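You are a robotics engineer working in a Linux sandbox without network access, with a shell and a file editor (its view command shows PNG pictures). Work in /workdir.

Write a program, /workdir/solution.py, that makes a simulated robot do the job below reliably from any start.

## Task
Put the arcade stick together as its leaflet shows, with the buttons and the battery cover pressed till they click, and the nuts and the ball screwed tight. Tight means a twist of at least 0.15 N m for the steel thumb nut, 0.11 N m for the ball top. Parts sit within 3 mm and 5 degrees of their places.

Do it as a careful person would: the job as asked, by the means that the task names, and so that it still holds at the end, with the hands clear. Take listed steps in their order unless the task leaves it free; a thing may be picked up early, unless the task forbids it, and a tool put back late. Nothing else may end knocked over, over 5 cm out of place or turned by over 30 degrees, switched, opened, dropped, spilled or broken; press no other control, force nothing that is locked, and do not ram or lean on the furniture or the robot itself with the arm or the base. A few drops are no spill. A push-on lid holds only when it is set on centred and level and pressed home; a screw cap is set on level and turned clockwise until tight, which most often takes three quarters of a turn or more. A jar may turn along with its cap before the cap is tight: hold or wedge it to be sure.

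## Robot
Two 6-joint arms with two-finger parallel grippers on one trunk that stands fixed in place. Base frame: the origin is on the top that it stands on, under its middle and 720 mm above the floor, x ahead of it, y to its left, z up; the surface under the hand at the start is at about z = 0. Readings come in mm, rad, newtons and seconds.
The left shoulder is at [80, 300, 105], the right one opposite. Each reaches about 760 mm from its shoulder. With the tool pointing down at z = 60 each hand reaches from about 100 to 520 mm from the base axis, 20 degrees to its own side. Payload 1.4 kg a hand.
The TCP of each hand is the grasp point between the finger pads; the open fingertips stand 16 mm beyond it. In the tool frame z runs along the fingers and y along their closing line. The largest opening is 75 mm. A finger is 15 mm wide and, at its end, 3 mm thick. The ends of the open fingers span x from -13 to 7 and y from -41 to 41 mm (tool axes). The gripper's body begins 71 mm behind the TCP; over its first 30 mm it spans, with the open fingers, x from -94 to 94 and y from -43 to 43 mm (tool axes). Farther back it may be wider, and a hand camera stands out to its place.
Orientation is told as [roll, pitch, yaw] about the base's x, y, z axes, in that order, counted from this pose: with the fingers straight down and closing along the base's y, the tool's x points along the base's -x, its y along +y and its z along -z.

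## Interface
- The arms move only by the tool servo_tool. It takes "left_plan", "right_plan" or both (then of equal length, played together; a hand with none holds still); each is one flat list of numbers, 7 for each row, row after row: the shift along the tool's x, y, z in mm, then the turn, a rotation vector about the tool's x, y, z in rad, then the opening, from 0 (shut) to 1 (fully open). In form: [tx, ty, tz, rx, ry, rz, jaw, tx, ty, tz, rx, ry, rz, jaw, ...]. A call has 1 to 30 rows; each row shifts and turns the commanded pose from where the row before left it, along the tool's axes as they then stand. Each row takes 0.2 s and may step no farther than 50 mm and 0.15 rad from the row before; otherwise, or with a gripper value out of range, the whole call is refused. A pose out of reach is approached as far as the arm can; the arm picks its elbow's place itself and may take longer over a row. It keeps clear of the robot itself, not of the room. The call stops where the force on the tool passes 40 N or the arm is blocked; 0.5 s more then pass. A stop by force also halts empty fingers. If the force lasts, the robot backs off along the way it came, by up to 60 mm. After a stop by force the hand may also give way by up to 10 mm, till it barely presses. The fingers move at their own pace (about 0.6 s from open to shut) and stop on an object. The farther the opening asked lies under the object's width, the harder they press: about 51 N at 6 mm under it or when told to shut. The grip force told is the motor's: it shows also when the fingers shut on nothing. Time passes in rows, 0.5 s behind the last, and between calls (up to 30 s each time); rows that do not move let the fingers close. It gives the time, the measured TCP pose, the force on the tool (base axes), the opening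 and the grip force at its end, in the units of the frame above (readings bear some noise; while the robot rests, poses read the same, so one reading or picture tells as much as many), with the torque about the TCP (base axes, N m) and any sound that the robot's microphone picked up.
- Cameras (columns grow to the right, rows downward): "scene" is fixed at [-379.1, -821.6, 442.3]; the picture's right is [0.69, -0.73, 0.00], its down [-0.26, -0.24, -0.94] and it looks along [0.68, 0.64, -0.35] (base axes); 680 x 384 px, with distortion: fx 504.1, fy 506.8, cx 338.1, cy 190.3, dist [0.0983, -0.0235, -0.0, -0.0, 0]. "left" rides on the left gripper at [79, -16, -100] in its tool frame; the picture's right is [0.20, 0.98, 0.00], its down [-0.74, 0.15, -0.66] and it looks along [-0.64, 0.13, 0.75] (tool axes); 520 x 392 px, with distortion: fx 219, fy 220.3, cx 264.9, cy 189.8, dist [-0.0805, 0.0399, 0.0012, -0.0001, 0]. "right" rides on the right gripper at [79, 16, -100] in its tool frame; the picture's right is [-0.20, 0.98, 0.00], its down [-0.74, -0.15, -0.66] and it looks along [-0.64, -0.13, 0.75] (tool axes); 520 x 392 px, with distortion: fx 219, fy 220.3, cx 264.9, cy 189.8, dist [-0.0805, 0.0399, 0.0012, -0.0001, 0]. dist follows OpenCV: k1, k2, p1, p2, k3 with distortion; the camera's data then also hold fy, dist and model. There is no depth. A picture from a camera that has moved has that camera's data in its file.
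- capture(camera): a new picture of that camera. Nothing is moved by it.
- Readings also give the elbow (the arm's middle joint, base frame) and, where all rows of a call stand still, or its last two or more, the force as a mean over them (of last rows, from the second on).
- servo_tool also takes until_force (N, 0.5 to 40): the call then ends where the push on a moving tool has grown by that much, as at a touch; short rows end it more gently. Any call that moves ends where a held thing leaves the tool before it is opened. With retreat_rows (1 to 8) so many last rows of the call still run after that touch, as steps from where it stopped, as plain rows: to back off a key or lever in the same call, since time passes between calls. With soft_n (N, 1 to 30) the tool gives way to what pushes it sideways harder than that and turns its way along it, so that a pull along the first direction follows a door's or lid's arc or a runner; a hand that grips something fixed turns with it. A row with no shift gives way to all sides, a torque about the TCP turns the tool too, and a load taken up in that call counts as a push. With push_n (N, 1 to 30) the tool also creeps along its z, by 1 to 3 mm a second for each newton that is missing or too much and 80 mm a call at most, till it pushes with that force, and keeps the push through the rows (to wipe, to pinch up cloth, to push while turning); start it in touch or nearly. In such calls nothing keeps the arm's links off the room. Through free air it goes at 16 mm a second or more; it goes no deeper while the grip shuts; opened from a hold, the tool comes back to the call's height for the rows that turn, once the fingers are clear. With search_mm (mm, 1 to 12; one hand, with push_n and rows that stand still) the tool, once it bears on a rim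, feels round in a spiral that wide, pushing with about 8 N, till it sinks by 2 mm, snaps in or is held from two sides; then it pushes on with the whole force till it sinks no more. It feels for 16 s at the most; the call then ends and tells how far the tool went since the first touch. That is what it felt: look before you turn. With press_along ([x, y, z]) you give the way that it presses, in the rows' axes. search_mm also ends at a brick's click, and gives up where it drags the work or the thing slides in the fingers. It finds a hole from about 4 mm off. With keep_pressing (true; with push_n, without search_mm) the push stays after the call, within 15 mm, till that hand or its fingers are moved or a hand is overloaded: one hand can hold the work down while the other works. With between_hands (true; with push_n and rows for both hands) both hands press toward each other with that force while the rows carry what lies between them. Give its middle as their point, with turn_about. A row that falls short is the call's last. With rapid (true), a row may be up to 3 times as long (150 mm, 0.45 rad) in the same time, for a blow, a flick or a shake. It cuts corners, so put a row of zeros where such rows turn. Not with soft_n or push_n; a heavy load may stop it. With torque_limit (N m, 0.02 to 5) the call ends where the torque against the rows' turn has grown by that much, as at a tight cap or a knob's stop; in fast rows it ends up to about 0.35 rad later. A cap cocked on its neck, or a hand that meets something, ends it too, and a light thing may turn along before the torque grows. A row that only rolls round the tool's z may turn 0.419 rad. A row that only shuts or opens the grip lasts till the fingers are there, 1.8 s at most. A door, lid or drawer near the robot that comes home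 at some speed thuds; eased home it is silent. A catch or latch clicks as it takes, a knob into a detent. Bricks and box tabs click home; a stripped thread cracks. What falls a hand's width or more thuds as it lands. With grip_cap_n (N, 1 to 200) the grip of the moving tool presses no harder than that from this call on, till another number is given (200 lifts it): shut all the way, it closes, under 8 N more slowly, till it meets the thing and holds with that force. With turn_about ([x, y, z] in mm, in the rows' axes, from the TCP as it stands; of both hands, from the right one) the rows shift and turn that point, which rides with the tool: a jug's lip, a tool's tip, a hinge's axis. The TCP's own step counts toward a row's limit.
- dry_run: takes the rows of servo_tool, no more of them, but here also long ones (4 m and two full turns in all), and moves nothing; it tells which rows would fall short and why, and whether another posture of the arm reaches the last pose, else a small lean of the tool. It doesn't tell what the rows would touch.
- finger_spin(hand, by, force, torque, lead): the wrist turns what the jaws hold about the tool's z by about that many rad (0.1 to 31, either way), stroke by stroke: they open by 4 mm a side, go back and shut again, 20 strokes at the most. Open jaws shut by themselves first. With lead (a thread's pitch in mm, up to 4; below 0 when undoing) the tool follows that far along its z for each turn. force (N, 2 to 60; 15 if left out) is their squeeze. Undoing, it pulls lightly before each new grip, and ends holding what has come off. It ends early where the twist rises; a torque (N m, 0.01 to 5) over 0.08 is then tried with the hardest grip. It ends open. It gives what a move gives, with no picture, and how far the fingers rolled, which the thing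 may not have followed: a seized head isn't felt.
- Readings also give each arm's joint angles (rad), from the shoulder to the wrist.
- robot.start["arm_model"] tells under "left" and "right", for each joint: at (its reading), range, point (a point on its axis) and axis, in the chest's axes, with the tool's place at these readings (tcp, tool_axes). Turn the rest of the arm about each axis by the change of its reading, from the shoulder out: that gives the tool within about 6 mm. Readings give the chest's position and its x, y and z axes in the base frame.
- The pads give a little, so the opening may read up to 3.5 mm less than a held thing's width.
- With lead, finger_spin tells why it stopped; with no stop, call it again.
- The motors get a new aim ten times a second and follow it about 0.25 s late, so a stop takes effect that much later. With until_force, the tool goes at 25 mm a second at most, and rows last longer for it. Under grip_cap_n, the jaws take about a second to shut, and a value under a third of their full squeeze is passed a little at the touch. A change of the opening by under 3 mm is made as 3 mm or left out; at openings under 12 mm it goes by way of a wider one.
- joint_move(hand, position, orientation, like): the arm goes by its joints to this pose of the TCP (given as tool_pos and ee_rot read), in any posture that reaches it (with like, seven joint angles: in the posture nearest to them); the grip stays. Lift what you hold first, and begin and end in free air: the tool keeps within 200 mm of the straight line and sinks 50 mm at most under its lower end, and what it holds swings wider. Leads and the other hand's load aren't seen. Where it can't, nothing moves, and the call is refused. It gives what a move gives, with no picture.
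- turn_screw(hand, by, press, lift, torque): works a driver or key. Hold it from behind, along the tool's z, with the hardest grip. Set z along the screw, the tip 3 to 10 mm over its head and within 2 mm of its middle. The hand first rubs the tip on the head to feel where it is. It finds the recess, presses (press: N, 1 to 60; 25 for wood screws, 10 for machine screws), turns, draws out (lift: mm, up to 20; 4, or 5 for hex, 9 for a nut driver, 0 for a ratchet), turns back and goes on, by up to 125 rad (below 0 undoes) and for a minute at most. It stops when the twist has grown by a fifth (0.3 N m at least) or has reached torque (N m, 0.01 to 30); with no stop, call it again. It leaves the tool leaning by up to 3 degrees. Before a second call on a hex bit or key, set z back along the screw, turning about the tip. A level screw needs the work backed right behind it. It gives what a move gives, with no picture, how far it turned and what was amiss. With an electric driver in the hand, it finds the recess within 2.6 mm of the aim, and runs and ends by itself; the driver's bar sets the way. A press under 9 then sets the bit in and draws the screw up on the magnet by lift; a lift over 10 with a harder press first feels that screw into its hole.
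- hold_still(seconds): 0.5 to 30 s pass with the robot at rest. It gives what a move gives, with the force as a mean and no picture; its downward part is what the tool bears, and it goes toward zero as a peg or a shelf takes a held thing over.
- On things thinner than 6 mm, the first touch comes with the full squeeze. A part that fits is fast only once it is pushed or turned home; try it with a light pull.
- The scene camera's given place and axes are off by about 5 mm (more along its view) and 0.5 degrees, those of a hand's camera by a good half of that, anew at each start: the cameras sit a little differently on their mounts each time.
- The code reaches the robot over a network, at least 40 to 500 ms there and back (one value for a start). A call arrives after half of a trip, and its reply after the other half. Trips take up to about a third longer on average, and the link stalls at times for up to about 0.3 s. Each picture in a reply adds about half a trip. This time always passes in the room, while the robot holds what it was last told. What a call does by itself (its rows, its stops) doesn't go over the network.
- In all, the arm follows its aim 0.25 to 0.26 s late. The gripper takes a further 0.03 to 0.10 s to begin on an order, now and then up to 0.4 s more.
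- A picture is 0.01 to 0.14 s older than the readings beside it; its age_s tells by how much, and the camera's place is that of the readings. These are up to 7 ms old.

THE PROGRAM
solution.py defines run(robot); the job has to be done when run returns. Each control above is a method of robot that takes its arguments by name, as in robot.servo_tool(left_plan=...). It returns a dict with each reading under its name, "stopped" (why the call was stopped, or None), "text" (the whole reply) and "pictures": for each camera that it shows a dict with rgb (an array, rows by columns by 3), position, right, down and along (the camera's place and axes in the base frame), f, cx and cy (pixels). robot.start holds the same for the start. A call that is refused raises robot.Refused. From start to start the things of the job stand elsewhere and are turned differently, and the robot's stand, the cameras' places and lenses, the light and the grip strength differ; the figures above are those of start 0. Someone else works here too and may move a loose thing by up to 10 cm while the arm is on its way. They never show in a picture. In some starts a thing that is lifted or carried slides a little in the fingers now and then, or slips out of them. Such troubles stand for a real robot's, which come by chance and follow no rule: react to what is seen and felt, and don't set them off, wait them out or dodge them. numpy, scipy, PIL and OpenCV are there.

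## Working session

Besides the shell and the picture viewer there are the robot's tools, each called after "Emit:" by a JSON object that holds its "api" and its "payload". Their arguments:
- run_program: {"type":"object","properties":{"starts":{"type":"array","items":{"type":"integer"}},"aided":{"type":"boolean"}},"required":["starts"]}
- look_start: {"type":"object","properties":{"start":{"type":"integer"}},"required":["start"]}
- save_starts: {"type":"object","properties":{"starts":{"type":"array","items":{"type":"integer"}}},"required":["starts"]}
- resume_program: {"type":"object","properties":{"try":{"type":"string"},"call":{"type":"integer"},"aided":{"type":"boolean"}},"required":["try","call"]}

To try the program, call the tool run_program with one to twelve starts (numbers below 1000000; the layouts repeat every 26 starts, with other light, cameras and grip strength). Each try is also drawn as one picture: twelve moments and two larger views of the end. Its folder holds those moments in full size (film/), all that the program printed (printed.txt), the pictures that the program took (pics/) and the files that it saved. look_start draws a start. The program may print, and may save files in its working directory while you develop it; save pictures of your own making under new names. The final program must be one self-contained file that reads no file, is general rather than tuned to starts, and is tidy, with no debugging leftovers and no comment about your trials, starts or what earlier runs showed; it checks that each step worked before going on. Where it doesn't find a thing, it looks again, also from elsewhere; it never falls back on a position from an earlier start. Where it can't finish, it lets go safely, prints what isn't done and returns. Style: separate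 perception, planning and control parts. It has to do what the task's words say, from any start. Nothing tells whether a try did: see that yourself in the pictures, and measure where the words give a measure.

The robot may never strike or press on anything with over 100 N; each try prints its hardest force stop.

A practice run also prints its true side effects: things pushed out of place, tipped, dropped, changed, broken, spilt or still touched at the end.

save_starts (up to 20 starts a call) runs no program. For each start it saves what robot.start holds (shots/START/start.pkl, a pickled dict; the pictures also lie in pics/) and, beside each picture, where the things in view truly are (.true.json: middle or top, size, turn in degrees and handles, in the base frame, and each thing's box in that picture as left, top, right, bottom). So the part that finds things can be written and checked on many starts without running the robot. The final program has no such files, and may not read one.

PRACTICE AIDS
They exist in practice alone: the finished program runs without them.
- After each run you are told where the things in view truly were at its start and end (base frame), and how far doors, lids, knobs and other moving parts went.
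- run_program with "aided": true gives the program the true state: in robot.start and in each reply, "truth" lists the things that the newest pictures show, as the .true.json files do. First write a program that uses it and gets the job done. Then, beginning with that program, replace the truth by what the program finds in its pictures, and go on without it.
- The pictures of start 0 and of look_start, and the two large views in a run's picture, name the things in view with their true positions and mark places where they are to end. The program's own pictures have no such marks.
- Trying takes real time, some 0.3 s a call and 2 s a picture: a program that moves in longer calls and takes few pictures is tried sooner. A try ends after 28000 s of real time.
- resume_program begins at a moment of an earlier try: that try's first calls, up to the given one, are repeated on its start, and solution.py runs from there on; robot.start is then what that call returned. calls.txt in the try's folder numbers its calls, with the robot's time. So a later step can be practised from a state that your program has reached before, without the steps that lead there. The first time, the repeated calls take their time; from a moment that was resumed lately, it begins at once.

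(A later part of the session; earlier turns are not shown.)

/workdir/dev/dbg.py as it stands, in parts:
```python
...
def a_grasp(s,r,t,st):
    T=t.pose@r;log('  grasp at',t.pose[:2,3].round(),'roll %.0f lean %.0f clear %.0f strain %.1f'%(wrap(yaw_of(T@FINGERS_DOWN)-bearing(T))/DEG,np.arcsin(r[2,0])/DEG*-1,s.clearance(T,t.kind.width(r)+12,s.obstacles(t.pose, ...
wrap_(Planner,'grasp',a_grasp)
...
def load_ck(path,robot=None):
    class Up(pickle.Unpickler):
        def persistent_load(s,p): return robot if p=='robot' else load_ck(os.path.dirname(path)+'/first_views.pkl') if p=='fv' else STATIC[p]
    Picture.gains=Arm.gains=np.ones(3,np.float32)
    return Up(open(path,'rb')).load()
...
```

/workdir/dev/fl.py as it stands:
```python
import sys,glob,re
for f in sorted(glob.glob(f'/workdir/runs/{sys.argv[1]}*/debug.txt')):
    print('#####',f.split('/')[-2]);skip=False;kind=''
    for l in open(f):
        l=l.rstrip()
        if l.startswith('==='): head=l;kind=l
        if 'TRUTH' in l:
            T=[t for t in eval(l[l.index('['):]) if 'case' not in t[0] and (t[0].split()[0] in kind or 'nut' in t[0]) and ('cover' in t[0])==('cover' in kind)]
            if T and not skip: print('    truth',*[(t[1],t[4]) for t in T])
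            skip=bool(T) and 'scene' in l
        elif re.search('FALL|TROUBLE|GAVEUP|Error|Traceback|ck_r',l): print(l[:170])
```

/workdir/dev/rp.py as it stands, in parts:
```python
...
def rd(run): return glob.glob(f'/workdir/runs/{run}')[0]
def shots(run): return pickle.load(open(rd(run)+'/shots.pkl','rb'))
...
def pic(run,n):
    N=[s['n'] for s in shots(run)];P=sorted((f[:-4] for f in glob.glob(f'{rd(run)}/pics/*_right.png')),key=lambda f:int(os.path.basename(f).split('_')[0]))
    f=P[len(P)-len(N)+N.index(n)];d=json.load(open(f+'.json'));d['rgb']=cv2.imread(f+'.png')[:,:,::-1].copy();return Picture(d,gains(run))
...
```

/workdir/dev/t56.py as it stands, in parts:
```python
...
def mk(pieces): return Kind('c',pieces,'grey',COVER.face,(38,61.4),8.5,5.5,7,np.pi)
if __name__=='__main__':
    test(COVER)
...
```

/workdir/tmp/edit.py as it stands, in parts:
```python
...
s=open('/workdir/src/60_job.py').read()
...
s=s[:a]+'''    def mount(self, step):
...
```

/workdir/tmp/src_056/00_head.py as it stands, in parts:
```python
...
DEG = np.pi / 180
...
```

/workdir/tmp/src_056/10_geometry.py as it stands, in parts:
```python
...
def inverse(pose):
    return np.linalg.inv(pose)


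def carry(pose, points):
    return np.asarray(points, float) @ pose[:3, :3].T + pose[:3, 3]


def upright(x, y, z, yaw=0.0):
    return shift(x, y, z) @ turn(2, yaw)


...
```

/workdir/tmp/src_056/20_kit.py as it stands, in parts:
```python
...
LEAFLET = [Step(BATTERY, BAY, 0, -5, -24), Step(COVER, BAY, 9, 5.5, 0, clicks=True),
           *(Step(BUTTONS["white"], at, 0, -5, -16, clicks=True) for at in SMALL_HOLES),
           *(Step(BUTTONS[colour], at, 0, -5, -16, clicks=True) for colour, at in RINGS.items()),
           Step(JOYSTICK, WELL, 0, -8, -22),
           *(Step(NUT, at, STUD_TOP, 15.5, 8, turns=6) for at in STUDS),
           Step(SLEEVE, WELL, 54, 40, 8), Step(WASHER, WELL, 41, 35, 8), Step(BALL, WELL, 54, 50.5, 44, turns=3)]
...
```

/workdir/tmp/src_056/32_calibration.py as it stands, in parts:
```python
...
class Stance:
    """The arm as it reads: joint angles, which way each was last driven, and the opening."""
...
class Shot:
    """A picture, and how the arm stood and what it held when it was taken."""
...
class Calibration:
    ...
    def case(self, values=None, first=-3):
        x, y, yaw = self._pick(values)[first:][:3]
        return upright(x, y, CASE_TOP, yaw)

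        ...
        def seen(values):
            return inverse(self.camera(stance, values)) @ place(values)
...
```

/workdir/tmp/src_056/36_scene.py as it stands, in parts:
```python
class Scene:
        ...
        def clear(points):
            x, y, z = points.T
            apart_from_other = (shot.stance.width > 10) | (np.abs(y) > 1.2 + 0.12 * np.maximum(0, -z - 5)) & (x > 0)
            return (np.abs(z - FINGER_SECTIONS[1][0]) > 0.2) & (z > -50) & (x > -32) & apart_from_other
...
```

View /workdir/tmp/a.png

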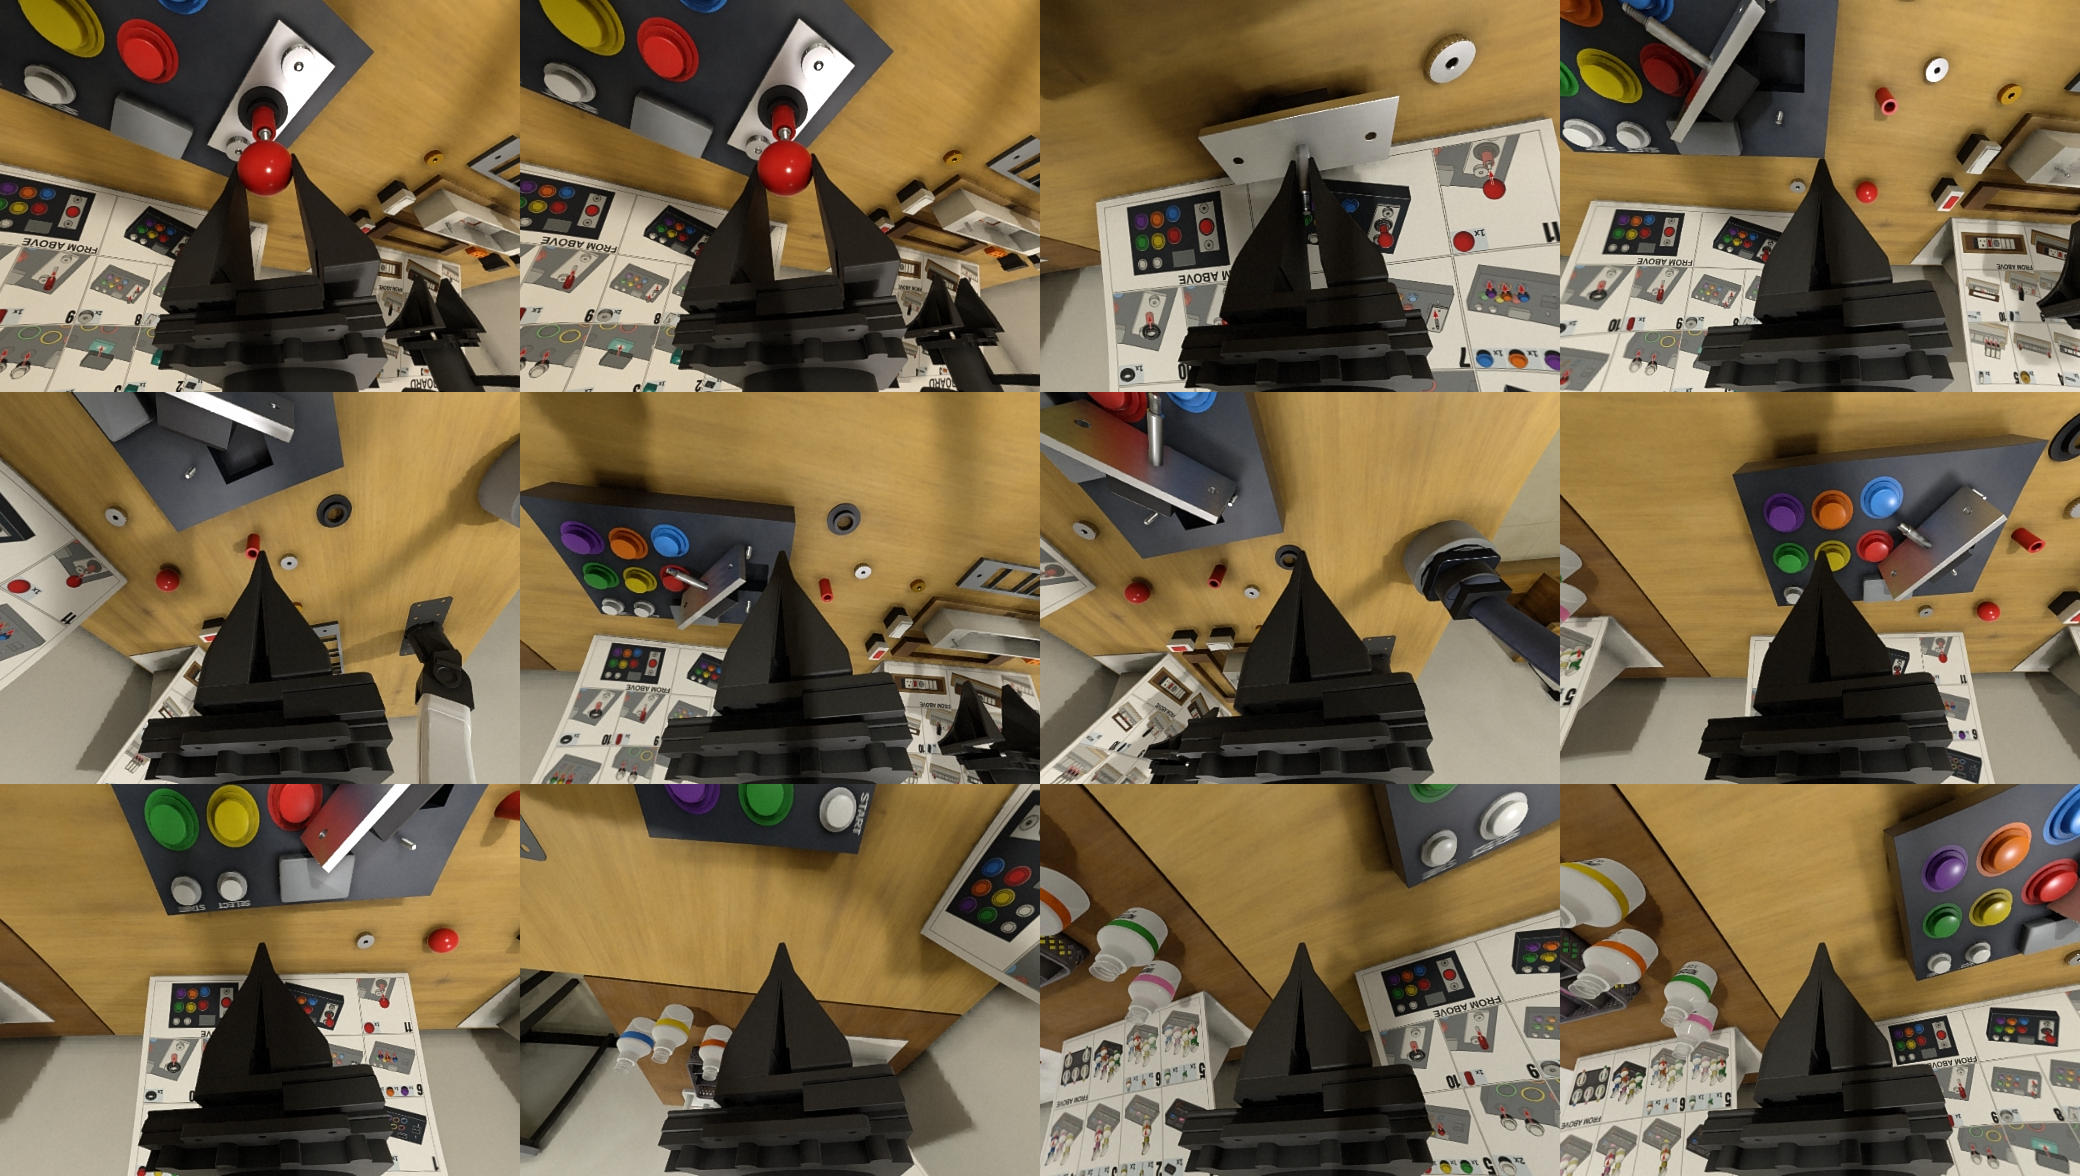

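```bash
cd /workdir && cat dev/rp.py; sed -n 1,181p src/30_outline.py
```

```text
"""replay helpers"""
from dbg import *
import dbg
dbg.F[0]=open('/dev/null','w')
KN={st.kind.name:st.kind for st in LEAFLET}
def rd(run): return glob.glob(f'/workdir/runs/{run}')[0]
def shots(run): return pickle.load(open(rd(run)+'/shots.pkl','rb'))
@cache
def gains(run): return white_balance(dict(rgb=cv2.imread(sorted(glob.glob('/workdir/runs/*_start%s/pics/000_right.png'%rd(run).split('start')[1]))[0])[:,:,::-1].copy()))
def pic(run,n):
    N=[s['n'] for s in shots(run)];P=sorted((f[:-4] for f in glob.glob(f'{rd(run)}/pics/*_right.png')),key=lambda f:int(os.path.basename(f).split('_')[0]))
    f=P[len(P)-len(N)+N.index(n)];d=json.load(open(f+'.json'));d['rgb']=cv2.imread(f+'.png')[:,:,::-1].copy();return Picture(d,gains(run))
def get(run,n,prev=True):
    S=shots(run);i=[s['n'] for s in S].index(n);s=S[i]
    j,_=load_ck(f"{rd(run)}/ck_{s['step']}.pkl");dbg.A[0]=j
    if len(s['values'])==len(j.calibration.values): j.calibration.values=s['values']
    return j,Shot(pic(run,n),Stance(**s['stance']),s['held'] and Thing(KN[s['held'][0]],s['held'][1],.85)),s
def draw(sh,items,scale=2,box=(0,0,520,392)): return overlay(sh.picture,items,box,scale)
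# ====================================================================== perception

@dataclass
class Fit:
    pose: np.ndarray            # of the thing, in the camera's frame
    information: np.ndarray     # what the edges alone say about a step of that pose
    measured: np.ndarray        # the step to where the edges alone would put it
    seen: int                   # outline points in view
    support: float              # the share of them that lie on an edge


def white_balance(data):
    """Gains for red, green and blue that take a camera's colour cast off the grey and white things in a picture."""
    colours = cv2.GaussianBlur(np.float32(data["rgb"]), (0, 0), 2).reshape(-1, 3) / WHITE_LIGHT
    grey = colours[(np.ptp(colours, axis=1) < 0.3 * colours.max(1)) & (colours.max(1) < 245)].mean(0)
    return np.float32(grey[1] / grey)


class Picture:
    """One picture with its lens, and the fitting of known outlines to its edges."""
    CAP = 9.0

    def __init__(self, data, gains):
        self.rgb, self.gains = np.asarray(data["rgb"]), gains
        self.size = np.array(self.rgb.shape[1::-1])
        self.focal = np.array([data["f"], data.get("fy", data["f"])], float)
        self.middle = np.array([data["cx"], data["cy"]], float)
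        self.dist = np.array(data.get("dist", np.zeros(5)), float)

    @cached_property
    def _paint_bits(self):
        smooth = np.minimum(cv2.GaussianBlur(self.rgb * self.gains / 255, (0, 0), 0.7), 1)
        h, s, v = cv2.split(cv2.cvtColor(smooth, cv2.COLOR_RGB2HSV))
        return sum(np.uint16(1 << i) * ((180 - np.abs(np.abs(h - hue) - 180) <= leeway)
                                        & (s >= saturation[0]) & (s <= saturation[1])
                                        & (v >= brightness[0]) & (v <= brightness[1] + 1e-3))
                   for i, (hue, leeway, saturation, brightness) in enumerate(PAINTS.values()))

    def painted(self, paint):
        """Which pixels show a paint: 255 where they do, else 0."""
        return np.uint8(255) * (self._paint_bits & (1 << list(PAINTS).index(paint)) > 0)

    @lru_cache(maxsize=4)
    def _edge_maps(self):
        """The picture as brightness and two colour contrasts, and their slopes by column and by row."""
        red, green, blue = cv2.split(self.rgb.astype(np.float32))
        channels = cv2.merge([(red + green + blue) / 3, red - green, (red + green) / 2 - blue])
        smooth = cv2.GaussianBlur(channels, (0, 0), 0.8)
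        return channels, [cv2.Sobel(smooth, cv2.CV_32F, dx, 1 - dx) / 8 for dx in (1, 0)]

    def pixels(self, points):
        """Where points of the camera's frame show."""
        depth = np.maximum(points[..., 2], 1.0)
        x, y = points[..., 0] / depth, points[..., 1] / depth
        k1, k2, p1, p2, k3 = self.dist
        r2 = np.minimum(x * x + y * y, 4.0)
        gain = 1 + r2 * (k1 + r2 * (k2 + r2 * k3))
        bent = np.stack([x * gain + 2 * p1 * x * y + p2 * (r2 + 2 * x * x),
                         y * gain + p1 * (r2 + 2 * y * y) + 2 * p2 * x * y], -1)
        return bent * self.focal + self.middle

    def rays(self, pixels):
        plain = (np.asarray(pixels, float).reshape(-1, 1, 2) - self.middle) / self.focal
        stop = (cv2.TERM_CRITERIA_COUNT, 20, 0)
        flat = cv2.undistortPointsIter(plain, np.eye(3), self.dist, None, None, stop).reshape(-1, 2)
        return np.c_[flat, np.ones(len(flat))]

    def shows(self, pixels, border=4):
        return ((pixels >= border) & (pixels <= self.size - 1 - border)).all(-1)

    @staticmethod
    def sample(image, pixels, how=cv2.INTER_LINEAR):
        pixels = np.ascontiguousarray(pixels, np.float32)
        return cv2.remap(image, pixels, None, how, borderMode=cv2.BORDER_REPLICATE)

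    def _rim(self, piece, pose):
        """Points on the piece's outline that are in the picture, about 2.5 pixels apart, and the way it runs."""
        seen = carry(pose, piece.points)
        flat = piece.points[:, :2] if piece.flat else 100 * seen[:, :2] / np.maximum(seen[:, 2:], 5.0)
        corners = piece.points[cv2.convexHull(flat.astype(np.float32), returnPoints=False).ravel()]
        sides = np.roll(corners, -1, 0) - corners
        lengths = np.linalg.norm(sides, axis=1) + 1e-9
        ends = np.cumsum(lengths)
        marks = np.arange(0.1, ends[-1], 0.25 + ends[-1] / 2500)
        i = np.searchsorted(ends, marks)
        ways = sides[i] / lengths[i, None]
        points = corners[i] + (marks - ends[i] + lengths[i])[:, None] * ways
        seen = carry(pose, points)
        pixels = self.pixels(seen)
        shown = self.shows(pixels) & (seen[:, 2] > 15)
        run = np.cumsum(shown * np.minimum(np.linalg.norm(pixels - np.roll(pixels, 1, 0), axis=1), 2.5))
        chosen = np.diff(run // np.clip(2.5, run[-1] / 260, run[-1] / 12 + 1e-3), prepend=0) > 0
        return points[chosen], ways[chosen]

    def outline(self, pieces, pose, blockers=(), keep=None):
        """The visible outline points in the thing's frame, their pixels and outward normals.

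        Blockers are (piece, its pose in the camera's frame, margin)."""
        eye = inverse(pose)[:3, 3]
        points, ways = [], []
        for piece in pieces:
            if piece.outlined:
                rim, way = self._rim(piece, pose)
                free = np.ones(len(rim), bool) if keep is None else keep(rim)
                for other in pieces:
                    if other is not piece:
                        free &= ~other.hides(eye, 2 * rim - eye if piece.blends else rim, -0.15)
                points.append(rim[free])
                ways.append(way[free])
        points, ways = np.vstack(points), np.vstack(ways)
        seen = carry(pose, points)
        free = ~self.hidden(seen, blockers)
        points, ways, seen = points[free], ways[free], seen[free]
        pixels = self.pixels(seen)
        tangent = self.pixels(carry(pose, points + 0.05 * ways)) - pixels
        tangent /= np.linalg.norm(tangent, axis=1)[:, None] + 1e-12
        return points, pixels, tangent[:, ::-1] * [1, -1]

    @staticmethod
    def hidden(points, blockers):
        hidden = np.zeros(len(points), bool)
        for piece, pose, margin in blockers:
            back = inverse(pose)
            hidden |= piece.hides(back[:3, 3], carry(back, points), margin)
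        return hidden

    def edge_strength(self, pixels, normals):
        """Capped contrast across an outline; pixels may hold several trial outlines."""
        by_x, by_y = (self.sample(slope, pixels) for slope in self._edge_maps()[1])
        across = np.linalg.norm(by_x * normals[..., :1] + by_y * normals[..., 1:], axis=-1)
        along = np.linalg.norm(by_y * normals[..., :1] - by_x * normals[..., 1:], axis=-1)
        return np.clip(across - 0.5 * along, 0, self.CAP).mean(-1) / self.CAP

    def _best_slide(self, pixels, normals, reach):
        """The shift in the picture that lays an outline best on edges."""
        steps = np.arange(-np.ceil(reach), np.ceil(reach) + 1)
        slides = np.stack(np.meshgrid(steps, steps), -1).reshape(-1, 2)
        few = slice(None, None, max(1, len(pixels) // 120))
        score = self.edge_strength(pixels[few] + slides[:, None], normals[few])
        return slides[np.argmax(score * (1 - 0.15 * (slides ** 2).sum(1) / reach ** 2))]

    def _edge_offsets(self, pixels, normals, reach):
        """How far the nearest clear edge lies along each normal, and its contrast."""
        steps = np.arange(-reach - 2, reach + 2.01, 0.25)
        line = pixels[:, None] + steps[:, None] * normals[:, None]
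        aside = normals[:, None, ::-1] * [1, -1]
        profile = sum(self.sample(self._edge_maps()[0], line + k * aside, cv2.INTER_CUBIC) for k in (-1, 0, 1)) / 3
        slope = 4 * np.linalg.norm(gaussian_filter1d(profile, 2.2, axis=1, order=1), axis=2)
        peak = (slope[:, 1:-1] >= slope[:, :-2]) & (slope[:, 1:-1] > slope[:, 2:]) & (np.abs(steps[1:-1]) <= reach)
        merit = peak * np.sqrt(slope[:, 1:-1]) * np.exp(-0.5 * (steps[1:-1] / reach) ** 2)
        row, best = np.arange(len(pixels)), merit.argmax(1) + 1
        before, top, after = (slope[row, best + k] for k in (-1, 0, 1))
        offset = steps[best] + 0.125 * (before - after) / np.minimum(before - 2 * top + after, -1e-6)
        return np.clip(offset, -reach, reach), top * peak.any(1)

    def fit(self, pieces, pose, covariance, blockers=(), reach=3.0, keep=None):
        """Moves a thing's pose, as far as its covariance allows, till its outline lies on edges."""
        prior, guess = np.linalg.inv(covariance), pose
        stages = ([None] if reach > 3 else []) + [3.0, 2.0, 1.5, 1.5]
        for window in stages:
            points, pixels, normals = self.outline(pieces, pose, blockers, keep)
            if len(points) < 10:
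                return Fit(guess, np.zeros((6, 6)), np.zeros(6), len(points), 0.0)
            if window is None:
                offsets, trust = normals @ self._best_slide(pixels, normals, reach), np.ones(len(points))
            else:
                offsets, contrast = self._edge_offsets(pixels, normals, window)
                trust = np.clip((contrast - 2.0) / 8.0, 0, 1)
            rates = jacobian(lambda s: (self.pixels(carry(pose @ nudge(s), points)) * normals).sum(1), np.zeros(6))
            strayed, step = step_of(inverse(guess) @ pose), np.zeros(6)
            noise = 0.6 * max(1.0, np.sqrt(len(points) / 60))
            for width in (2.0, 1.0, 0.5, 0.5) if window else (50.0,):
                weight = trust / (1 + ((offsets - rates @ step) / (width * (window or 2.0) / 2)) ** 2) / noise ** 2
                information, pull = rates.T @ (weight[:, None] * rates), rates.T @ (weight * offsets)
                step = np.linalg.solve(information + prior, pull - prior @ strayed)
            pose = pose @ nudge(step)
        measured = np.linalg.solve(information + 1e-4 * prior, pull - information @ step)
        on_edge = (np.abs(offsets - rates @ step) < 0.8) & (trust > 0.1)
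        return Fit(pose, information, measured, len(points), on_edge.mean())
```

```bash
cd /workdir && python dev/fl.py 045 | grep -v "CHECKPOINT\|FALL near\|FALL again\|FALL waist\|FALL put" | awk '!(/FALL seen None/ && prev ~ /FALL seen None/) {print} {prev=$0}' | cut -c1-130 | grep -v "^    truth$" | awk '/#####/{n=0} n++<26' | head -230
```

```text
##### 045_start108
  TROUBLE practice: 2 white button slipped
    truth ([305.0, -283.0, 54.0], 40) ([341.0, -531.0, 14.0], 0)
  FALL traces [[315, -287, 46], [603, -455, 0], [555, 13, 0]] 3
  FALL seen None
  TROUBLE the white button is not in sight
  TROUBLE the arm was stopped (something is in the way)
  TROUBLE the arm was stopped (something is in the way)
    truth ([305.0, -283.0, 54.0], 40) ([377.0, -341.0, 14.0], 0)
  TROUBLE the arm was stopped (something is in the way)
  TROUBLE the arm was stopped (something is in the way)
  TROUBLE the white button could not be set in
  GAVEUP the white button could not be set in
    truth ([305.0, -283.0, 54.0], 40) ([373.0, -341.0, 14.0], 0)
  TROUBLE practice: 7 purple button slipped
    truth ([398.0, -433.0, 16.0], 80)
  FALL traces [[405, -440, 0], [210, -323, 46]] 2
  FALL seen [ 405.6 -435.6   16.6] tilt 80 s 0.95
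    truth ([435.0, -480.0, 14.0], 0)
  FALL seen [ 442.2 -482.9   14. ] tilt 0 s 1.00
  FALL RECOVERED purple button
  TROUBLE practice: 12 thumb nut slipped
    truth ([295.0, 17.0, 11.0], 90) ([205.0, -122.0, 58.0], 0)
  FALL traces [[276, -137, 46], [240, -134, 46], [306, 22, 0], [312, -287, 46], [594, -458, 0], [345, 157, 0], [414, 157, 0], [561
  FALL seen None
  FALL seen [303.6  15.1  10.8] tilt 98 s 0.79
##### 045_start112
  TROUBLE practice: 6 red button slipped
    truth ([308.0, -350.0, 14.0], 180)
  FALL traces [[297, -350, 0]] 1
  FALL seen [ 309.9 -347.7   15.8] tilt 150 s 0.76
    truth ([148.0, -488.0, 16.0], 80)
  FALL seen [ 150.3 -487.8   16.5] tilt 82 s 0.93
    truth ([143.0, -489.0, 14.0], 0)
  FALL seen [ 144.2 -488.3   14. ] tilt 0 s 0.94
  FALL RECOVERED red button
  TROUBLE practice: 8 orange button slipped
    truth ([522.0, -219.0, 23.0], 109)
  FALL traces [] 0
  TROUBLE the orange button is not in sight
  TROUBLE no orange button stands on the table
    truth ([522.0, -219.0, 23.0], 109)
  FALL traces [] 0
  TROUBLE the orange button is not in sight
  TROUBLE no orange button stands on the table
    truth ([522.0, -219.0, 23.0], 109)
  FALL traces [] 0
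  TROUBLE the orange button is not in sight
  TROUBLE the orange button could not be set in
  GAVEUP the orange button could not be set in
##### 045_start115
  TROUBLE practice: 0 battery pack slipped
    truth ([321.0, -378.0, 15.0], 90)
  FALL traces [[351, -371, 0]] 1
  FALL seen [ 341.2 -381.1   16.1] tilt 91 s 0.87
  TROUBLE the arm was stopped (something is in the way)
  TROUBLE no battery pack stands on the table
    truth ([293.0, -410.0, 15.0], 90)
  FALL traces [[318, -416, 0]] 1
  FALL seen [ 313.6 -413.    15.2] tilt 90 s 0.85
    truth ([-46.0, -101.0, 15.0], 90)
  TROUBLE the arm was stopped (out of reach)
  TROUBLE the arm was stopped (out of reach)
  FALL seen None
  TROUBLE the arm was stopped (out of reach)
  TROUBLE the arm was stopped (out of reach)
  TROUBLE the arm was stopped (out of reach)
  TROUBLE the arm was stopped (out of reach)
  TROUBLE the arm was stopped (out of reach)
  TROUBLE the arm was stopped (out of reach)
  TROUBLE the arm was stopped (out of reach)
  TROUBLE the arm was stopped (out of reach)
  TROUBLE the arm was stopped (out of reach)
  TROUBLE the arm was stopped (out of reach)
  FALL traces [] 0
  TROUBLE the battery pack is not in sight
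##### 045_start118
  TROUBLE practice: 3 white button slipped
    truth ([363.0, -319.0, 46.0], 0) ([362.0, -274.0, 45.0], 0)
  FALL traces [[357, -320, 46], [591, -458, 0]] 2
  FALL seen None
  TROUBLE the white button is not in sight
  TROUBLE no white button stands on the table
    truth ([363.0, -319.0, 46.0], 0) ([362.0, -274.0, 45.0], 0)
  FALL traces [[357, -320, 46]] 1
  FALL seen None
  TROUBLE the white button is not in sight
  TROUBLE no white button stands on the table
    truth ([363.0, -319.0, 46.0], 0) ([362.0, -274.0, 45.0], 0)
  FALL traces [[357, -320, 46]] 1
  FALL seen None
  TROUBLE the white button is not in sight
  TROUBLE the white button could not be set in
  GAVEUP the white button could not be set in
  TROUBLE practice: 4 green button slipped
    truth ([328.0, -424.0, 14.0], 0)
  FALL traces [[321, -431, 0]] 1
  FALL seen [ 319.2 -426.2   14. ] tilt 0 s 0.94
  FALL RECOVERED green button
  TROUBLE the shaft sleeve slipped out of the fingers
    truth ([256.0, -1.0, 8.0], 90)
  FALL traces [[249, -2, 0], [273, -218, 46]] 2
##### 045_start119
  TROUBLE the hand finds no way to a place
  TROUBLE the hand finds no way to a place
  TROUBLE the hand finds no way to a place
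  TROUBLE the hand finds no way to a place
  TROUBLE the hand finds no way to a place
  TROUBLE the hand finds no way to a place
  TROUBLE the hand finds no way to a place
  TROUBLE the hand finds no way to a place
  TROUBLE the hand finds no way to a place
  TROUBLE the hand finds no way to a place
  TROUBLE the hand finds no way to a place
  TROUBLE the hand finds no way to a place
  TROUBLE the battery pack could not be set in
  GAVEUP the battery pack could not be set in
    truth ([49.0, -608.0, 7.0], 0)
  TROUBLE the hand finds no way to a place
  TROUBLE the hand finds no way to a place
  TROUBLE the hand finds no way to a place
  TROUBLE the hand finds no way to a place
  TROUBLE the hand finds no way to a place
  TROUBLE the hand finds no way to a place
  TROUBLE the hand finds no way to a place
  TROUBLE the hand finds no way to a place
  TROUBLE the hand finds no way to a place
  TROUBLE the hand finds no way to a place
##### 045_start120
  TROUBLE the battery cover could not be picked up
  TROUBLE the battery cover does not go in
    truth ([362.0, -187.0, 72.0], 2)
    truth ([137.0, -105.0, 7.0], 0)
  TROUBLE practice: 5 yellow button slipped
    truth ([419.0, -416.0, 14.0], 0)
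  FALL traces [[435, -419, 0]] 1
  FALL seen [ 425.6 -414.3   14. ] tilt 0 s 0.96
  FALL RECOVERED yellow button
##### 045_start122
  TROUBLE the arm was stopped (out of reach)
  TROUBLE practice: 13 shaft sleeve slipped
    truth ([246.0, -25.0, 8.0], 90)
  FALL traces [[234, -26, 0], [240, -221, 46]] 2
  FALL seen [232.1 -26.7   8.6] tilt 87 s 0.89
    truth ([104.0, 39.0, 8.0], 90)
  FALL seen [89.2 39.1  7.9] tilt 89 s 0.93
  TROUBLE the arm was stopped (out of reach)
  TROUBLE no shaft sleeve stands on the table
    truth ([104.0, 39.0, 8.0], 90)
  FALL traces [[240, -221, 46]] 1
  FALL seen None
  TROUBLE the shaft sleeve is not in sight
  TROUBLE no shaft sleeve stands on the table
    truth ([104.0, 39.0, 8.0], 90)
  FALL traces [[240, -221, 46]] 1
  FALL seen None
  TROUBLE the shaft sleeve is not in sight
  TROUBLE the shaft sleeve could not be set in
  GAVEUP the shaft sleeve could not be set in
  TROUBLE practice: 14 dust washer slipped
    truth ([245.0, -10.0, 6.0], 180)
  FALL traces [[228, -2, 0], [471, -23, 0], [303, 148, 0], [402, 151, 0], [606, -437, 0]] 5
  FALL seen None
  TROUBLE the dust washer is not in sight
##### 045_start123
  TROUBLE practice: 7 purple button slipped
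    truth ([221.0, -254.0, 50.0], 48)
  FALL traces [[216, -248, 46]] 1
  FALL seen None
  TROUBLE the purple button is not in sight
  TROUBLE no purple button stands on the table
    truth ([221.0, -254.0, 50.0], 48)
  FALL traces [[216, -251, 46]] 1
  FALL seen None
  TROUBLE the purple button is not in sight
  TROUBLE no purple button stands on the table
    truth ([221.0, -254.0, 50.0], 48)
  FALL traces [[216, -251, 46]] 1
  FALL seen None
  TROUBLE the purple button is not in sight
  TROUBLE the purple button could not be set in
  GAVEUP the purple button could not be set in
  TROUBLE the arm was stopped (something is in the way)
  TROUBLE the arm was stopped (something is in the way)
    truth ([288.0, -391.0, 14.0], 0)
  TROUBLE the arm was stopped (something is in the way)
  TROUBLE the arm was stopped (something is in the way)
    truth ([288.0, -390.0, 14.0], 0)
  TROUBLE the arm was stopped (something is in the way)
  TROUBLE the arm was stopped (something is in the way)
##### 045_start125
  TROUBLE practice: 3 white button slipped
    truth ([320.0, -257.0, 45.0], 0) ([526.0, -541.0, 14.0], 80)
  FALL traces [[519, -551, 0], [303, -251, 46], [549, 13, 0]] 3
  FALL seen [ 517.3 -543.1   13.3] tilt 80 s 0.96
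    truth ([320.0, -257.0, 45.0], 0) ([284.0, -471.0, 14.0], 0)
  FALL seen [ 275.6 -471.4   14. ] tilt 0 s 0.98
  FALL RECOVERED white button
  TROUBLE practice: 4 green button slipped
    truth ([445.0, -460.0, 16.0], 80)
  FALL traces [[435, -467, 0]] 1
  FALL seen [ 437.6 -461.2   17.3] tilt 82 s 0.93
  TROUBLE the green button slipped out of the fingers
    truth ([420.0, -428.0, 16.0], 80)
  FALL traces [[411, -434, 0]] 1
  FALL seen [ 412.3 -427.7   16.7] tilt 81 s 0.91
    truth ([279.0, -463.0, 14.0], 0)
  FALL seen [ 270.9 -463.3   14. ] tilt 0 s 0.97
  FALL RECOVERED green button
  TROUBLE practice: 13 shaft sleeve slipped
    truth ([238.0, -113.0, 71.0], 0)
  FALL traces [[231, -113, 46], [231, -206, 46]] 2
  FALL seen [ 231.  -113.1   62.3] tilt 0 s 0.87
  FALL RECOVERED shaft sleeve
  TROUBLE the shaft sleeve does not go in
    truth ([230.0, -117.0, 134.0], 1)
##### 045_start128
  TROUBLE practice: 0 battery pack slipped
    truth ([380.0, -180.0, 61.0], 90)
  FALL traces [[402, -176, 46], [498, -206, 0]] 2
  FALL seen [ 386.3 -180.4   61. ] tilt 89 s 0.90
    truth ([87.0, 18.0, 17.0], 0)
  FALL seen [93.1 17.  16. ] tilt 0 s 0.94
  FALL RECOVERED battery pack
  TROUBLE practice: 3 white button slipped
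    truth ([362.0, -560.0, 14.0], 80) ([396.0, -210.0, 45.0], 0)
  FALL traces [[384, -578, 0], [390, -215, 46], [543, -224, 0], [633, -353, 0]] 4
  FALL seen None
  TROUBLE the white button is not in sight
  TROUBLE no white button stands on the table
```

```bash
cd /workdir && cat > dev/fo.py <<'E'
import sys,glob,re
rows=[]
for pat in sys.argv[1:]:
  for f in sorted(glob.glob(f'/workdir/runs/{pat}*/debug.txt')):
    cur=None
    for l in open(f):
        if l.startswith('==='): cur=None;head=l.split(' t ')[0][4:]
        if 'TROUBLE' in l and 'slipped' in l and cur is None:
            cur=dict(run=f.split('/')[-2],head=head,truth=None,ev='',ok=True,ck=None);rows.append(cur)
        elif cur:
            if 'TRUTH' in l and not cur['ev']:
                T=[t for t in eval(l[l.index('['):]) if 'case' not in t[0] and (t[0].split()[0] in head or 'nut' in t[0]) and ('cover' in t[0])==('cover' in head)]
                if len(T)>len(cur['truth'] or []): cur['truth']=[([int(v) for v in t[1]],t[4]) for t in T]
            for pat_,c in (('FALL traces \[\]','0'),('FALL traces \[\[','T'),('FALL seen None','x'),('FALL seen \[','S'),('FALL waist','w'),('RECOVERED','R'),('was stopped','!'),('no way','?'),('TROUBLE.*slipped','L'),('not go in','n'),('not go home','h')):
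                if re.search(pat_,l): cur['ev']+=c
            if 'GAVEUP' in l: cur['ok']=False
rows.sort(key=lambda r:int(r['head'].split()[0]))
for r in rows: print(r['run'].replace('start',''),r['head'],'OK ' if r['ok'] else 'BAD',r['ev'][:24],r['truth'])
print(sum(r['ok'] for r in rows),len(rows))
E
python dev/fo.py 039 04 05 2>/dev/null
```

```text
040_15 0 battery pack OK   [([283, -484, 15], 90)]
040_17 0 battery pack OK   [([430, -429, 17], 0)]
041_3 0 battery pack BAD TSwSwSwSwSwSwLTSwL0 [([319, -393, 15], 90)]
041_6 0 battery pack OK  TSwSwSR [([138, -508, 15], 90)]
045_115 0 battery pack BAD TSw!TSw!!x!!!!!!!!!!0!!! [([321, -378, 15], 90)]
045_128 0 battery pack OK  TSwSR [([380, -180, 61], 90)]
053_241 0 battery pack OK  0 [([117, -496, 17], 179)]
053_312 0 battery pack BAD TSwxTxxxxxxTxxxxxxTxxxxx [([143, -514, 15], 90)]
040_15 1 battery cover OK   [([212, -403, 7], 180)]
040_17 1 battery cover OK   [([235, -417, 7], 0)]
041_13 1 battery cover BAD Txxxxx [([114, -255, 20], 113)]
041_2 1 battery cover BAD Txxxxx [([221, -116, 53], 0)]
041_7 1 battery cover OK  TSR [([316, -335, 53], 0)]
040_15 2 white button OK   [([320, -528, 14], 0), ([381, -336, 14], 80)]
040_17 2 white button OK   [([353, -648, 14], 180), ([406, -534, 14], 0)]
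041_10 2 white button BAD 0 [([331, -518, 14], 0), ([465, -303, 14], 180)]
041_5 2 white button BAD Txxx [([327, -415, 14], 0), ([371, -534, 14], 0)]
041_9 2 white button BAD Tx [([292, -527, 14], 0), ([335, -284, 60], 0)]
045_108 2 white button BAD Txx!!!! [([305, -283, 54], 40), ([341, -531, 14], 0)]
040_15 3 white button OK   [([306, -272, 45], 0), ([290, -487, 14], 80)]
041_0 3 white button BAD TSwSwSwSwLTSwSwSwSwSwSwS [([446, -458, 14], 80), ([311, -260, 45], 0)]
041_13 3 white button OK  TxxSwSwSR [([226, -99, 14], 180), ([398, -218, 45], 0)]
041_5 3 white button BAD Tx [([327, -415, 14], 0), ([200, -309, 37], 173)]
041_6 3 white button OK  TSR [([263, -560, 14], 0), ([300, -274, 45], 0)]
041_7 3 white button OK  TSR [([442, -280, 14], 0), ([353, -280, 45], 0)]
045_118 3 white button BAD TxTxTx [([363, -319, 46], 0), ([362, -274, 45], 0)]
045_125 3 white button OK  TSwSR [([320, -257, 45], 0), ([526, -541, 14], 80)]
045_128 3 white button OK  TxxxxTxSwSwSR [([362, -560, 14], 80), ([396, -210, 45], 0)]
040_15 4 green button BAD  [([246, -303, 44], 0)]
040_17 4 green button OK   [([384, -347, 14], 0)]
041_10 4 green button OK  TSR [([221, -470, 14], 0)]
041_13 4 green button OK  TSwxTSwSR [([518, -224, 14], 177)]
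041_5 4 green button BAD TS?? [([503, -433, 17], 93)]
045_118 4 green button OK  TSR [([328, -424, 14], 0)]
045_125 4 green button OK  TSwLTSwSR [([445, -460, 16], 80)]
040_15 5 yellow button BAD  [([474, -270, 17], 118)]
040_17 5 yellow button OK   [([311, -306, 60], 0)]
041_10 5 yellow button BAD TS?? [([539, -578, 16], 80)]
041_9 5 yellow button OK  TSwSR [([383, -435, 16], 80)]
045_120 5 yellow button OK  TSR [([419, -416, 14], 0)]
041_0 6 red button OK  TSR [([297, -305, 60], 0)]
041_12 6 red button OK  TSR [([308, -478, 14], 0)]
041_6 6 red button OK  TSR [([263, -236, 60], 0)]
045_112 6 red button OK  TSwSwSR [([308, -350, 14], 180)]
052_249 6 red button OK  TSR [([294, -395, 14], 0)]
041_0 7 purple button OK  TSR [([464, -415, 14], 0)]
041_5 7 purple button BAD TSwSRnnnnn [([456, -489, 16], 80)]
041_6 7 purple button OK  TSwSR [([420, -393, 16], 80)]
041_9 7 purple button OK  TSR [([411, -383, 14], 0)]
045_108 7 purple button OK  TSwSR [([398, -433, 16], 80)]
045_123 7 purple button BAD TxTxTx [([221, -254, 50], 48)]
045_128 7 purple button BAD TxTxTx [([283, -238, 53], 29)]
041_0 8 orange button OK  TSwSR [([461, -350, 16], 80)]
041_5 8 orange button BAD Tx [([230, -129, 38], 80)]
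041_6 8 orange button BAD TSw!! [([133, -104, 16], 80)]
045_112 8 orange button BAD 000 [([522, -219, 23], 109)]
041_0 9 blue button OK  TSwSwSR [([223, -417, 17], 118)]
041_7 9 blue button OK  TSwSwSR [([280, -407, 14], 180)]
041_10 10 joystick unit OK  TSR [([412, -127, 84], 0)]
041_2 10 joystick unit BAD Txxxxx [([286, -119, 75], 78)]
041_3 10 joystick unit OK  TxSR [([447, -148, 38], 0)]
041_5 10 joystick unit BAD TxSwSRnnn? [([238, -161, 84], 57)]
045_119 10 joystick unit BAD TxxxxxTxxxxxTxxxxx [([321, -133, 84], 0)]
045_128 10 joystick unit OK  TxSR [([489, -153, 38], 0)]
041_10 11 thumb nut BAD Txxxxx [([238, -273, 11], 90), ([362, 31, 5], 0)]
041_7 11 thumb nut BAD TxxSwSR [([190, 61, 11], 90), ([478, 6, 5], 0)]
041_9 12 thumb nut OK  TxxSR [([213, -115, 58], 0), ([372, -23, 5], 0)]
045_108 12 thumb nut OK  TxxSwSR [([295, 17, 11], 90), ([205, -122, 58], 0)]
041_7 13 shaft sleeve OK  TSR [([506, 85, 17], 0)]
041_9 13 shaft sleeve OK  TSR [([297, -52, 17], 0)]
045_118 13 shaft sleeve OK  TSwSw!TSwSR [([256, -1, 8], 90)]
045_122 13 shaft sleeve BAD TSwSw!TxTx [([246, -25, 8], 90)]
045_125 13 shaft sleeve OK  TSRn [([238, -113, 71], 0)]
041_13 14 dust washer OK  TSR [([224, 26, 6], 0)]
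045_122 14 dust washer BAD TxxxxTxxxTxxxxx [([245, -10, 6], 180)]
045_123 14 dust washer OK  TSRh [([140, -16, 6], 0)]
045_125 14 dust washer OK  TSR [([177, -9, 6], 0)]
045_128 14 dust washer BAD Txx!xTxxxxTxxxx [([335, -56, 87], 33)]
041_12 15 ball top BAD Tx [([523, 66, 16], 135)]
041_13 15 ball top BAD Tx None
045_118 15 ball top OK  TSR [([355, -54, 16], 0)]
045_123 15 ball top OK  TSR [([453, 38, 16], 0)]
50 82
```

```bash
cd /workdir && grep -h "FALL near\|CHECKPOINT\|FALL traces\|TRUTH\|FALL seen" runs/041_start2/debug.txt | cut -c1-170 | head -24; ls runs/041_start2 | tr '\n' ' '; df -h /workdir | tail -1; free -m | head -2; cat src/32_calibration.py | sed -n 1,75p
```

```text
CHECKPOINT ck_0 call 60
CHECKPOINT ck_1 call 101
  TRUTH scene [('arcade stick case', [292.0, -161.0, 32.0], [0.0, 65.0], -97.0, 0), ('battery pack', [352.0, -153.0, 39.0], [22.0, 55.0], 84.0, 0), ('battery cover', [130
  TRUTH right [('arcade stick case', [292.0, -161.0, 32.0], [0.0, 65.0], -97.0, 0), ('battery pack', [352.0, -153.0, 39.0], [22.0, 55.0], 84.0, 0), ('battery cover', [130
  TRUTH scene [('arcade stick case', [292.0, -161.0, 32.0], [0.0, 65.0], -97.0, 0), ('battery pack', [352.0, -153.0, 39.0], [22.0, 55.0], 84.0, 0), ('battery cover', [221
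  TRUTH right [('arcade stick case', [292.0, -161.0, 32.0], [0.0, 65.0], -97.0, 0), ('battery pack', [352.0, -153.0, 39.0], [22.0, 55.0], 84.0, 0), ('battery cover', [221
CHECKPOINT ck_r1 call 189
  FALL traces [[189, -101, 0], [342, -152, 46], [315, -218, 46], [189, -257, 46], [246, -281, 46], [195, -221, 46], [252, -239, 46], [246, -179, 46]] 9
  FALL near [ 189. -101.    0.] views 4 -> [ 199.6 -125.2   30.9] tilt 72 s 0.60 #232
  FALL seen None
  FALL near [ 342. -152.   46.] views 4 -> [ 322.3 -133.7   51. ] tilt 3 s 0.21 #245
  FALL seen None
  FALL near [ 315. -218.   46.] views 4 -> [ 331.5 -194.    50.6] tilt 2 s 0.24 #258
  FALL seen None
  FALL near [ 189. -257.   46.] views 4 -> [ 191.4 -226.9   62.7] tilt 87 s 0.31 #271
  FALL seen None
  FALL near [ 246. -281.   46.] views 4 -> [ 247.  -252.4   52. ] tilt 1 s 0.25 #284
  FALL seen None
CHECKPOINT ck_2 call 284
CHECKPOINT ck_3 call 319
CHECKPOINT ck_4 call 359
CHECKPOINT ck_5 call 391
CHECKPOINT ck_6 call 428
CHECKPOINT ck_7 call 464
calls.txt ck_0.pkl ck_1.pkl ck_10.pkl ck_2.pkl ck_3.pkl ck_4.pkl ck_5.pkl ck_6.pkl ck_7.pkl ck_8.pkl ck_9.pkl ck_r1.pkl ck_r2.pkl debug.txt film film.png first_views.pkl pics printed.txt shots.pkl solution.py /dev/vda        252G   11G   72G  13% /
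               total        used        free      shared  buff/cache   available
Mem:            3984         385        3478          13         400        3599
@dataclass
class Stance:
    """The arm as it reads: joint angles, which way each was last driven, and the opening."""
    joints: np.ndarray
    drive: np.ndarray
    width: float


@dataclass
class Shot:
    """A picture, and how the arm stood and what it held when it was taken."""
    picture: Picture
    stance: Stance
    held: object = None


class Calibration:
    """Learns, from views of the case, where the hand and its camera truly are.

    The unknowns are the joints' zero offsets, their sag and play, the camera's seat on the
    hand, the height and lean of the stand, and each place where the case has stood."""
    OFFSET, SAG, PLAY, SEAT, STAND = slice(0, 6), slice(6, 9), slice(9, 15), slice(15, 21), slice(21, 24)
    MEAN = np.r_[np.zeros(6), np.array([0.5, 0.15, 0.95, -0.15, -0.03, 0, -0.03, -0.1, -0.05]) * DEG, np.zeros(9)]
    DEVIATION = np.r_[np.array([0.6, 0.6, 0.6, 3, 3, 3, 0.3, 0.2, 0.3, 0.04, 0.02, 0.02, 0.03, 0.04, 0.03]) * DEG,
                      np.full(3, 3.0), np.full(3, 0.35 * DEG), 4.0, 0.7 * DEG, 0.7 * DEG]
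    TOOL_NOISE = spread(0.3, 0.1)

    def __init__(self, nominal_seat):
        self.nominal_seat = nominal_seat
        self.values, self.mean, self.deviation = self.MEAN.copy(), self.MEAN.copy(), self.DEVIATION.copy()
        self.covariance = np.diag(self.deviation ** 2)
        self.views, self.finger_views = [], []

    @property
    def knows_case(self):
        return len(self.values) > len(self.MEAN)

    def _pick(self, values):
        return self.values if values is None else values

    def _stand(self, values):
        height, roll, pitch = values[self.STAND]
        return shift(*ARM_FOOT) @ shift(z=height) @ turn(0, roll) @ turn(1, pitch) @ shift(*-ARM_FOOT)

    def _joint_errors(self, joints, values):
        *links, tool = arm_frames(joints)
        load = (tool @ shift(-30, 0, -130))[..., :2, 3]
        outward = np.stack([np.cos(joints[..., 0]), np.sin(joints[..., 0])], -1)
        errors = np.zeros_like(joints) + values[self.OFFSET]
        for i, link in enumerate(links[:3]):
            errors[..., i + 1] += values[self.SAG][i] * ((load - link[..., :2, 3]) * outward).sum(-1) / 300
        return errors

    def tool(self, joints, drive=0.0, values=None):
        """The true pose of the tool for joint readings."""
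        values = self._pick(values)
        return self._stand(values) @ tool_at(joints + self._joint_errors(joints, values) + drive * values[self.PLAY])

    def joints(self, tool):
        """The joint readings that put the tool truly at a pose."""
        true = joints_for(inverse(self._stand(self.values)) @ tool)
        return true - self._joint_errors(true - self.values[self.OFFSET], self.values)

    def seat(self, values=None):
        """The camera's pose in the tool's frame."""
        return nudge(self._pick(values)[self.SEAT]) @ self.nominal_seat

    def camera(self, stance, values=None):
        return self.tool(stance.joints, stance.drive, values) @ self.seat(values)

    def case(self, values=None, first=-3):
        x, y, yaw = self._pick(values)[first:][:3]
        return upright(x, y, CASE_TOP, yaw)

    def _in_view(self, stance, place):
```

```bash
cd /workdir/dev && cat > fb.py <<'E'
"""benchmark of fallen parts"""
from rp import *
def index():
    out=[]
    for f in sorted(glob.glob('/workdir/runs/0[456]*/debug.txt')):
        run=f.split('/')[-2]
        if not os.path.exists(f.replace('debug.txt','first_views.pkl')): continue
        ck=None;truth=[];recent=[];sweep=None;dirty=False
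        for l in open(f):
            if l.startswith('==='): step=int(l.split()[1]);name=LEAFLET[step].kind.name
            if m:=re.match(r'CHECKPOINT (\S+)',l): ck=m[1];recent=[]
            if m:=re.match(r'  shot #(\d+)',l): recent.append(int(m[1]))
            if 'TRUTH' in l:
                T=eval(l[l.index('['):]);truth=T if 'scene' in l else truth+[t for t in T if not any(t[0]==u[0] and np.abs(np.subtract(t[1],u[1])).max()<3 for u in truth)]
                dirty=False
            if 'FALL waist' in l or 'grasp at' in l: dirty=True
            if 'FALL traces' in l and not dirty: out.append(dict(what='sweep',run=run,ck=ck,step=step,shots=recent[-10:],truth=truth))
            if (m:=re.match(r'  FALL near \[(.*?)\] views (\d)',l)) and not dirty:
                out.append(dict(what='near',run=run,ck=ck,step=step,shots=recent[-int(m[2]):],truth=truth,place=np.array(m[1].split(),float),line=l.strip()))
    return out
def load(c):
    j,_=load_ck(f"{rd(c['run'])}/{c['ck']}.pkl");dbg.A[0]=j;S={s['n']:s for s in shots(c['run'])}
    v=S[c['shots'][-1]]['values']
    j.calibration.values=v
    return j,[Shot(pic(c['run'],n),Stance(**S[n]['stance'])) for n in c['shots']]
def truth_pose(c,j):
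    """centre in my world, tilt"""
    kind=LEAFLET[c['step']].kind;case=[t for t in c['truth'] if 'case' in t[0]]
    if not case: return None
    M=j.calibration.case()@inverse(upright(*case[0][1][:2],46,case[0][3]*DEG))
    w=kind.name.split();key='nut' if 'nut' in w else 'cover' if 'cover' in w else 'pack' if 'pack' in w else w[0]
    C=[(carry(M,t[1]),t[4]) for t in c['truth'] if key in t[0]]
    known=[carry(t.pose,[0,0,kind.height/2]) for t in j.scene.loose if t.kind is kind]+[carry(j.calibration.case()@t.pose,[0,0,kind.height/2]) for t in j.scene.mounted if t.kind is kind]
    C=[x for x in C if all(np.linalg.norm(x[0]-k)>9 for k in known)]
    return C[0] if len(C)==1 else None
if __name__=='__main__':
    I=index();out=[];seen=set();cache_={}
    for c in I:
        try:
            k=(c['run'],c['ck'])
            if k not in cache_: cache_.clear();cache_[k]=load_ck(f"{rd(c['run'])}/{c['ck']}.pkl")[0]
            j=cache_[k];S={s['n']:s for s in shots(c['run'])};j.calibration.values=S[c['shots'][-1]]['values']
            t=truth_pose(c,j)
        except Exception as e: print('skip',c['run'],c['ck'],repr(e)[:80]);continue
        if t is None: continue
        c['at'],c['tilt']=t
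        key=(c['what'],c['run'],c['step'],tuple((c['at']/6).round()),c['tilt'],tuple((c['place']/15).round()) if c['what']=='near' else 0)
        if key in seen or (c['run']=='053_start312' and c['ck']!='ck_r1'): continue
        seen.add(key);out.append(c)
    pickle.dump(out,open('/workdir/tmp/fb.pkl','wb'))
    near=[c for c in out if c['what']=='near'];d=np.array([np.linalg.norm(c['place'][:2]-c['at'][:2]) for c in near])
    print(len(out),'sweeps',len(out)-len(near),'near<30',(d<30).sum(),'30-70',((d>=30)&(d<70)).sum(),'far',(d>=70).sum())
E
OMP_NUM_THREADS=1 python fb.py 2>&1 | tail -12
```

```text
263 sweeps 81 near<30 114 30-70 8 far 60
```

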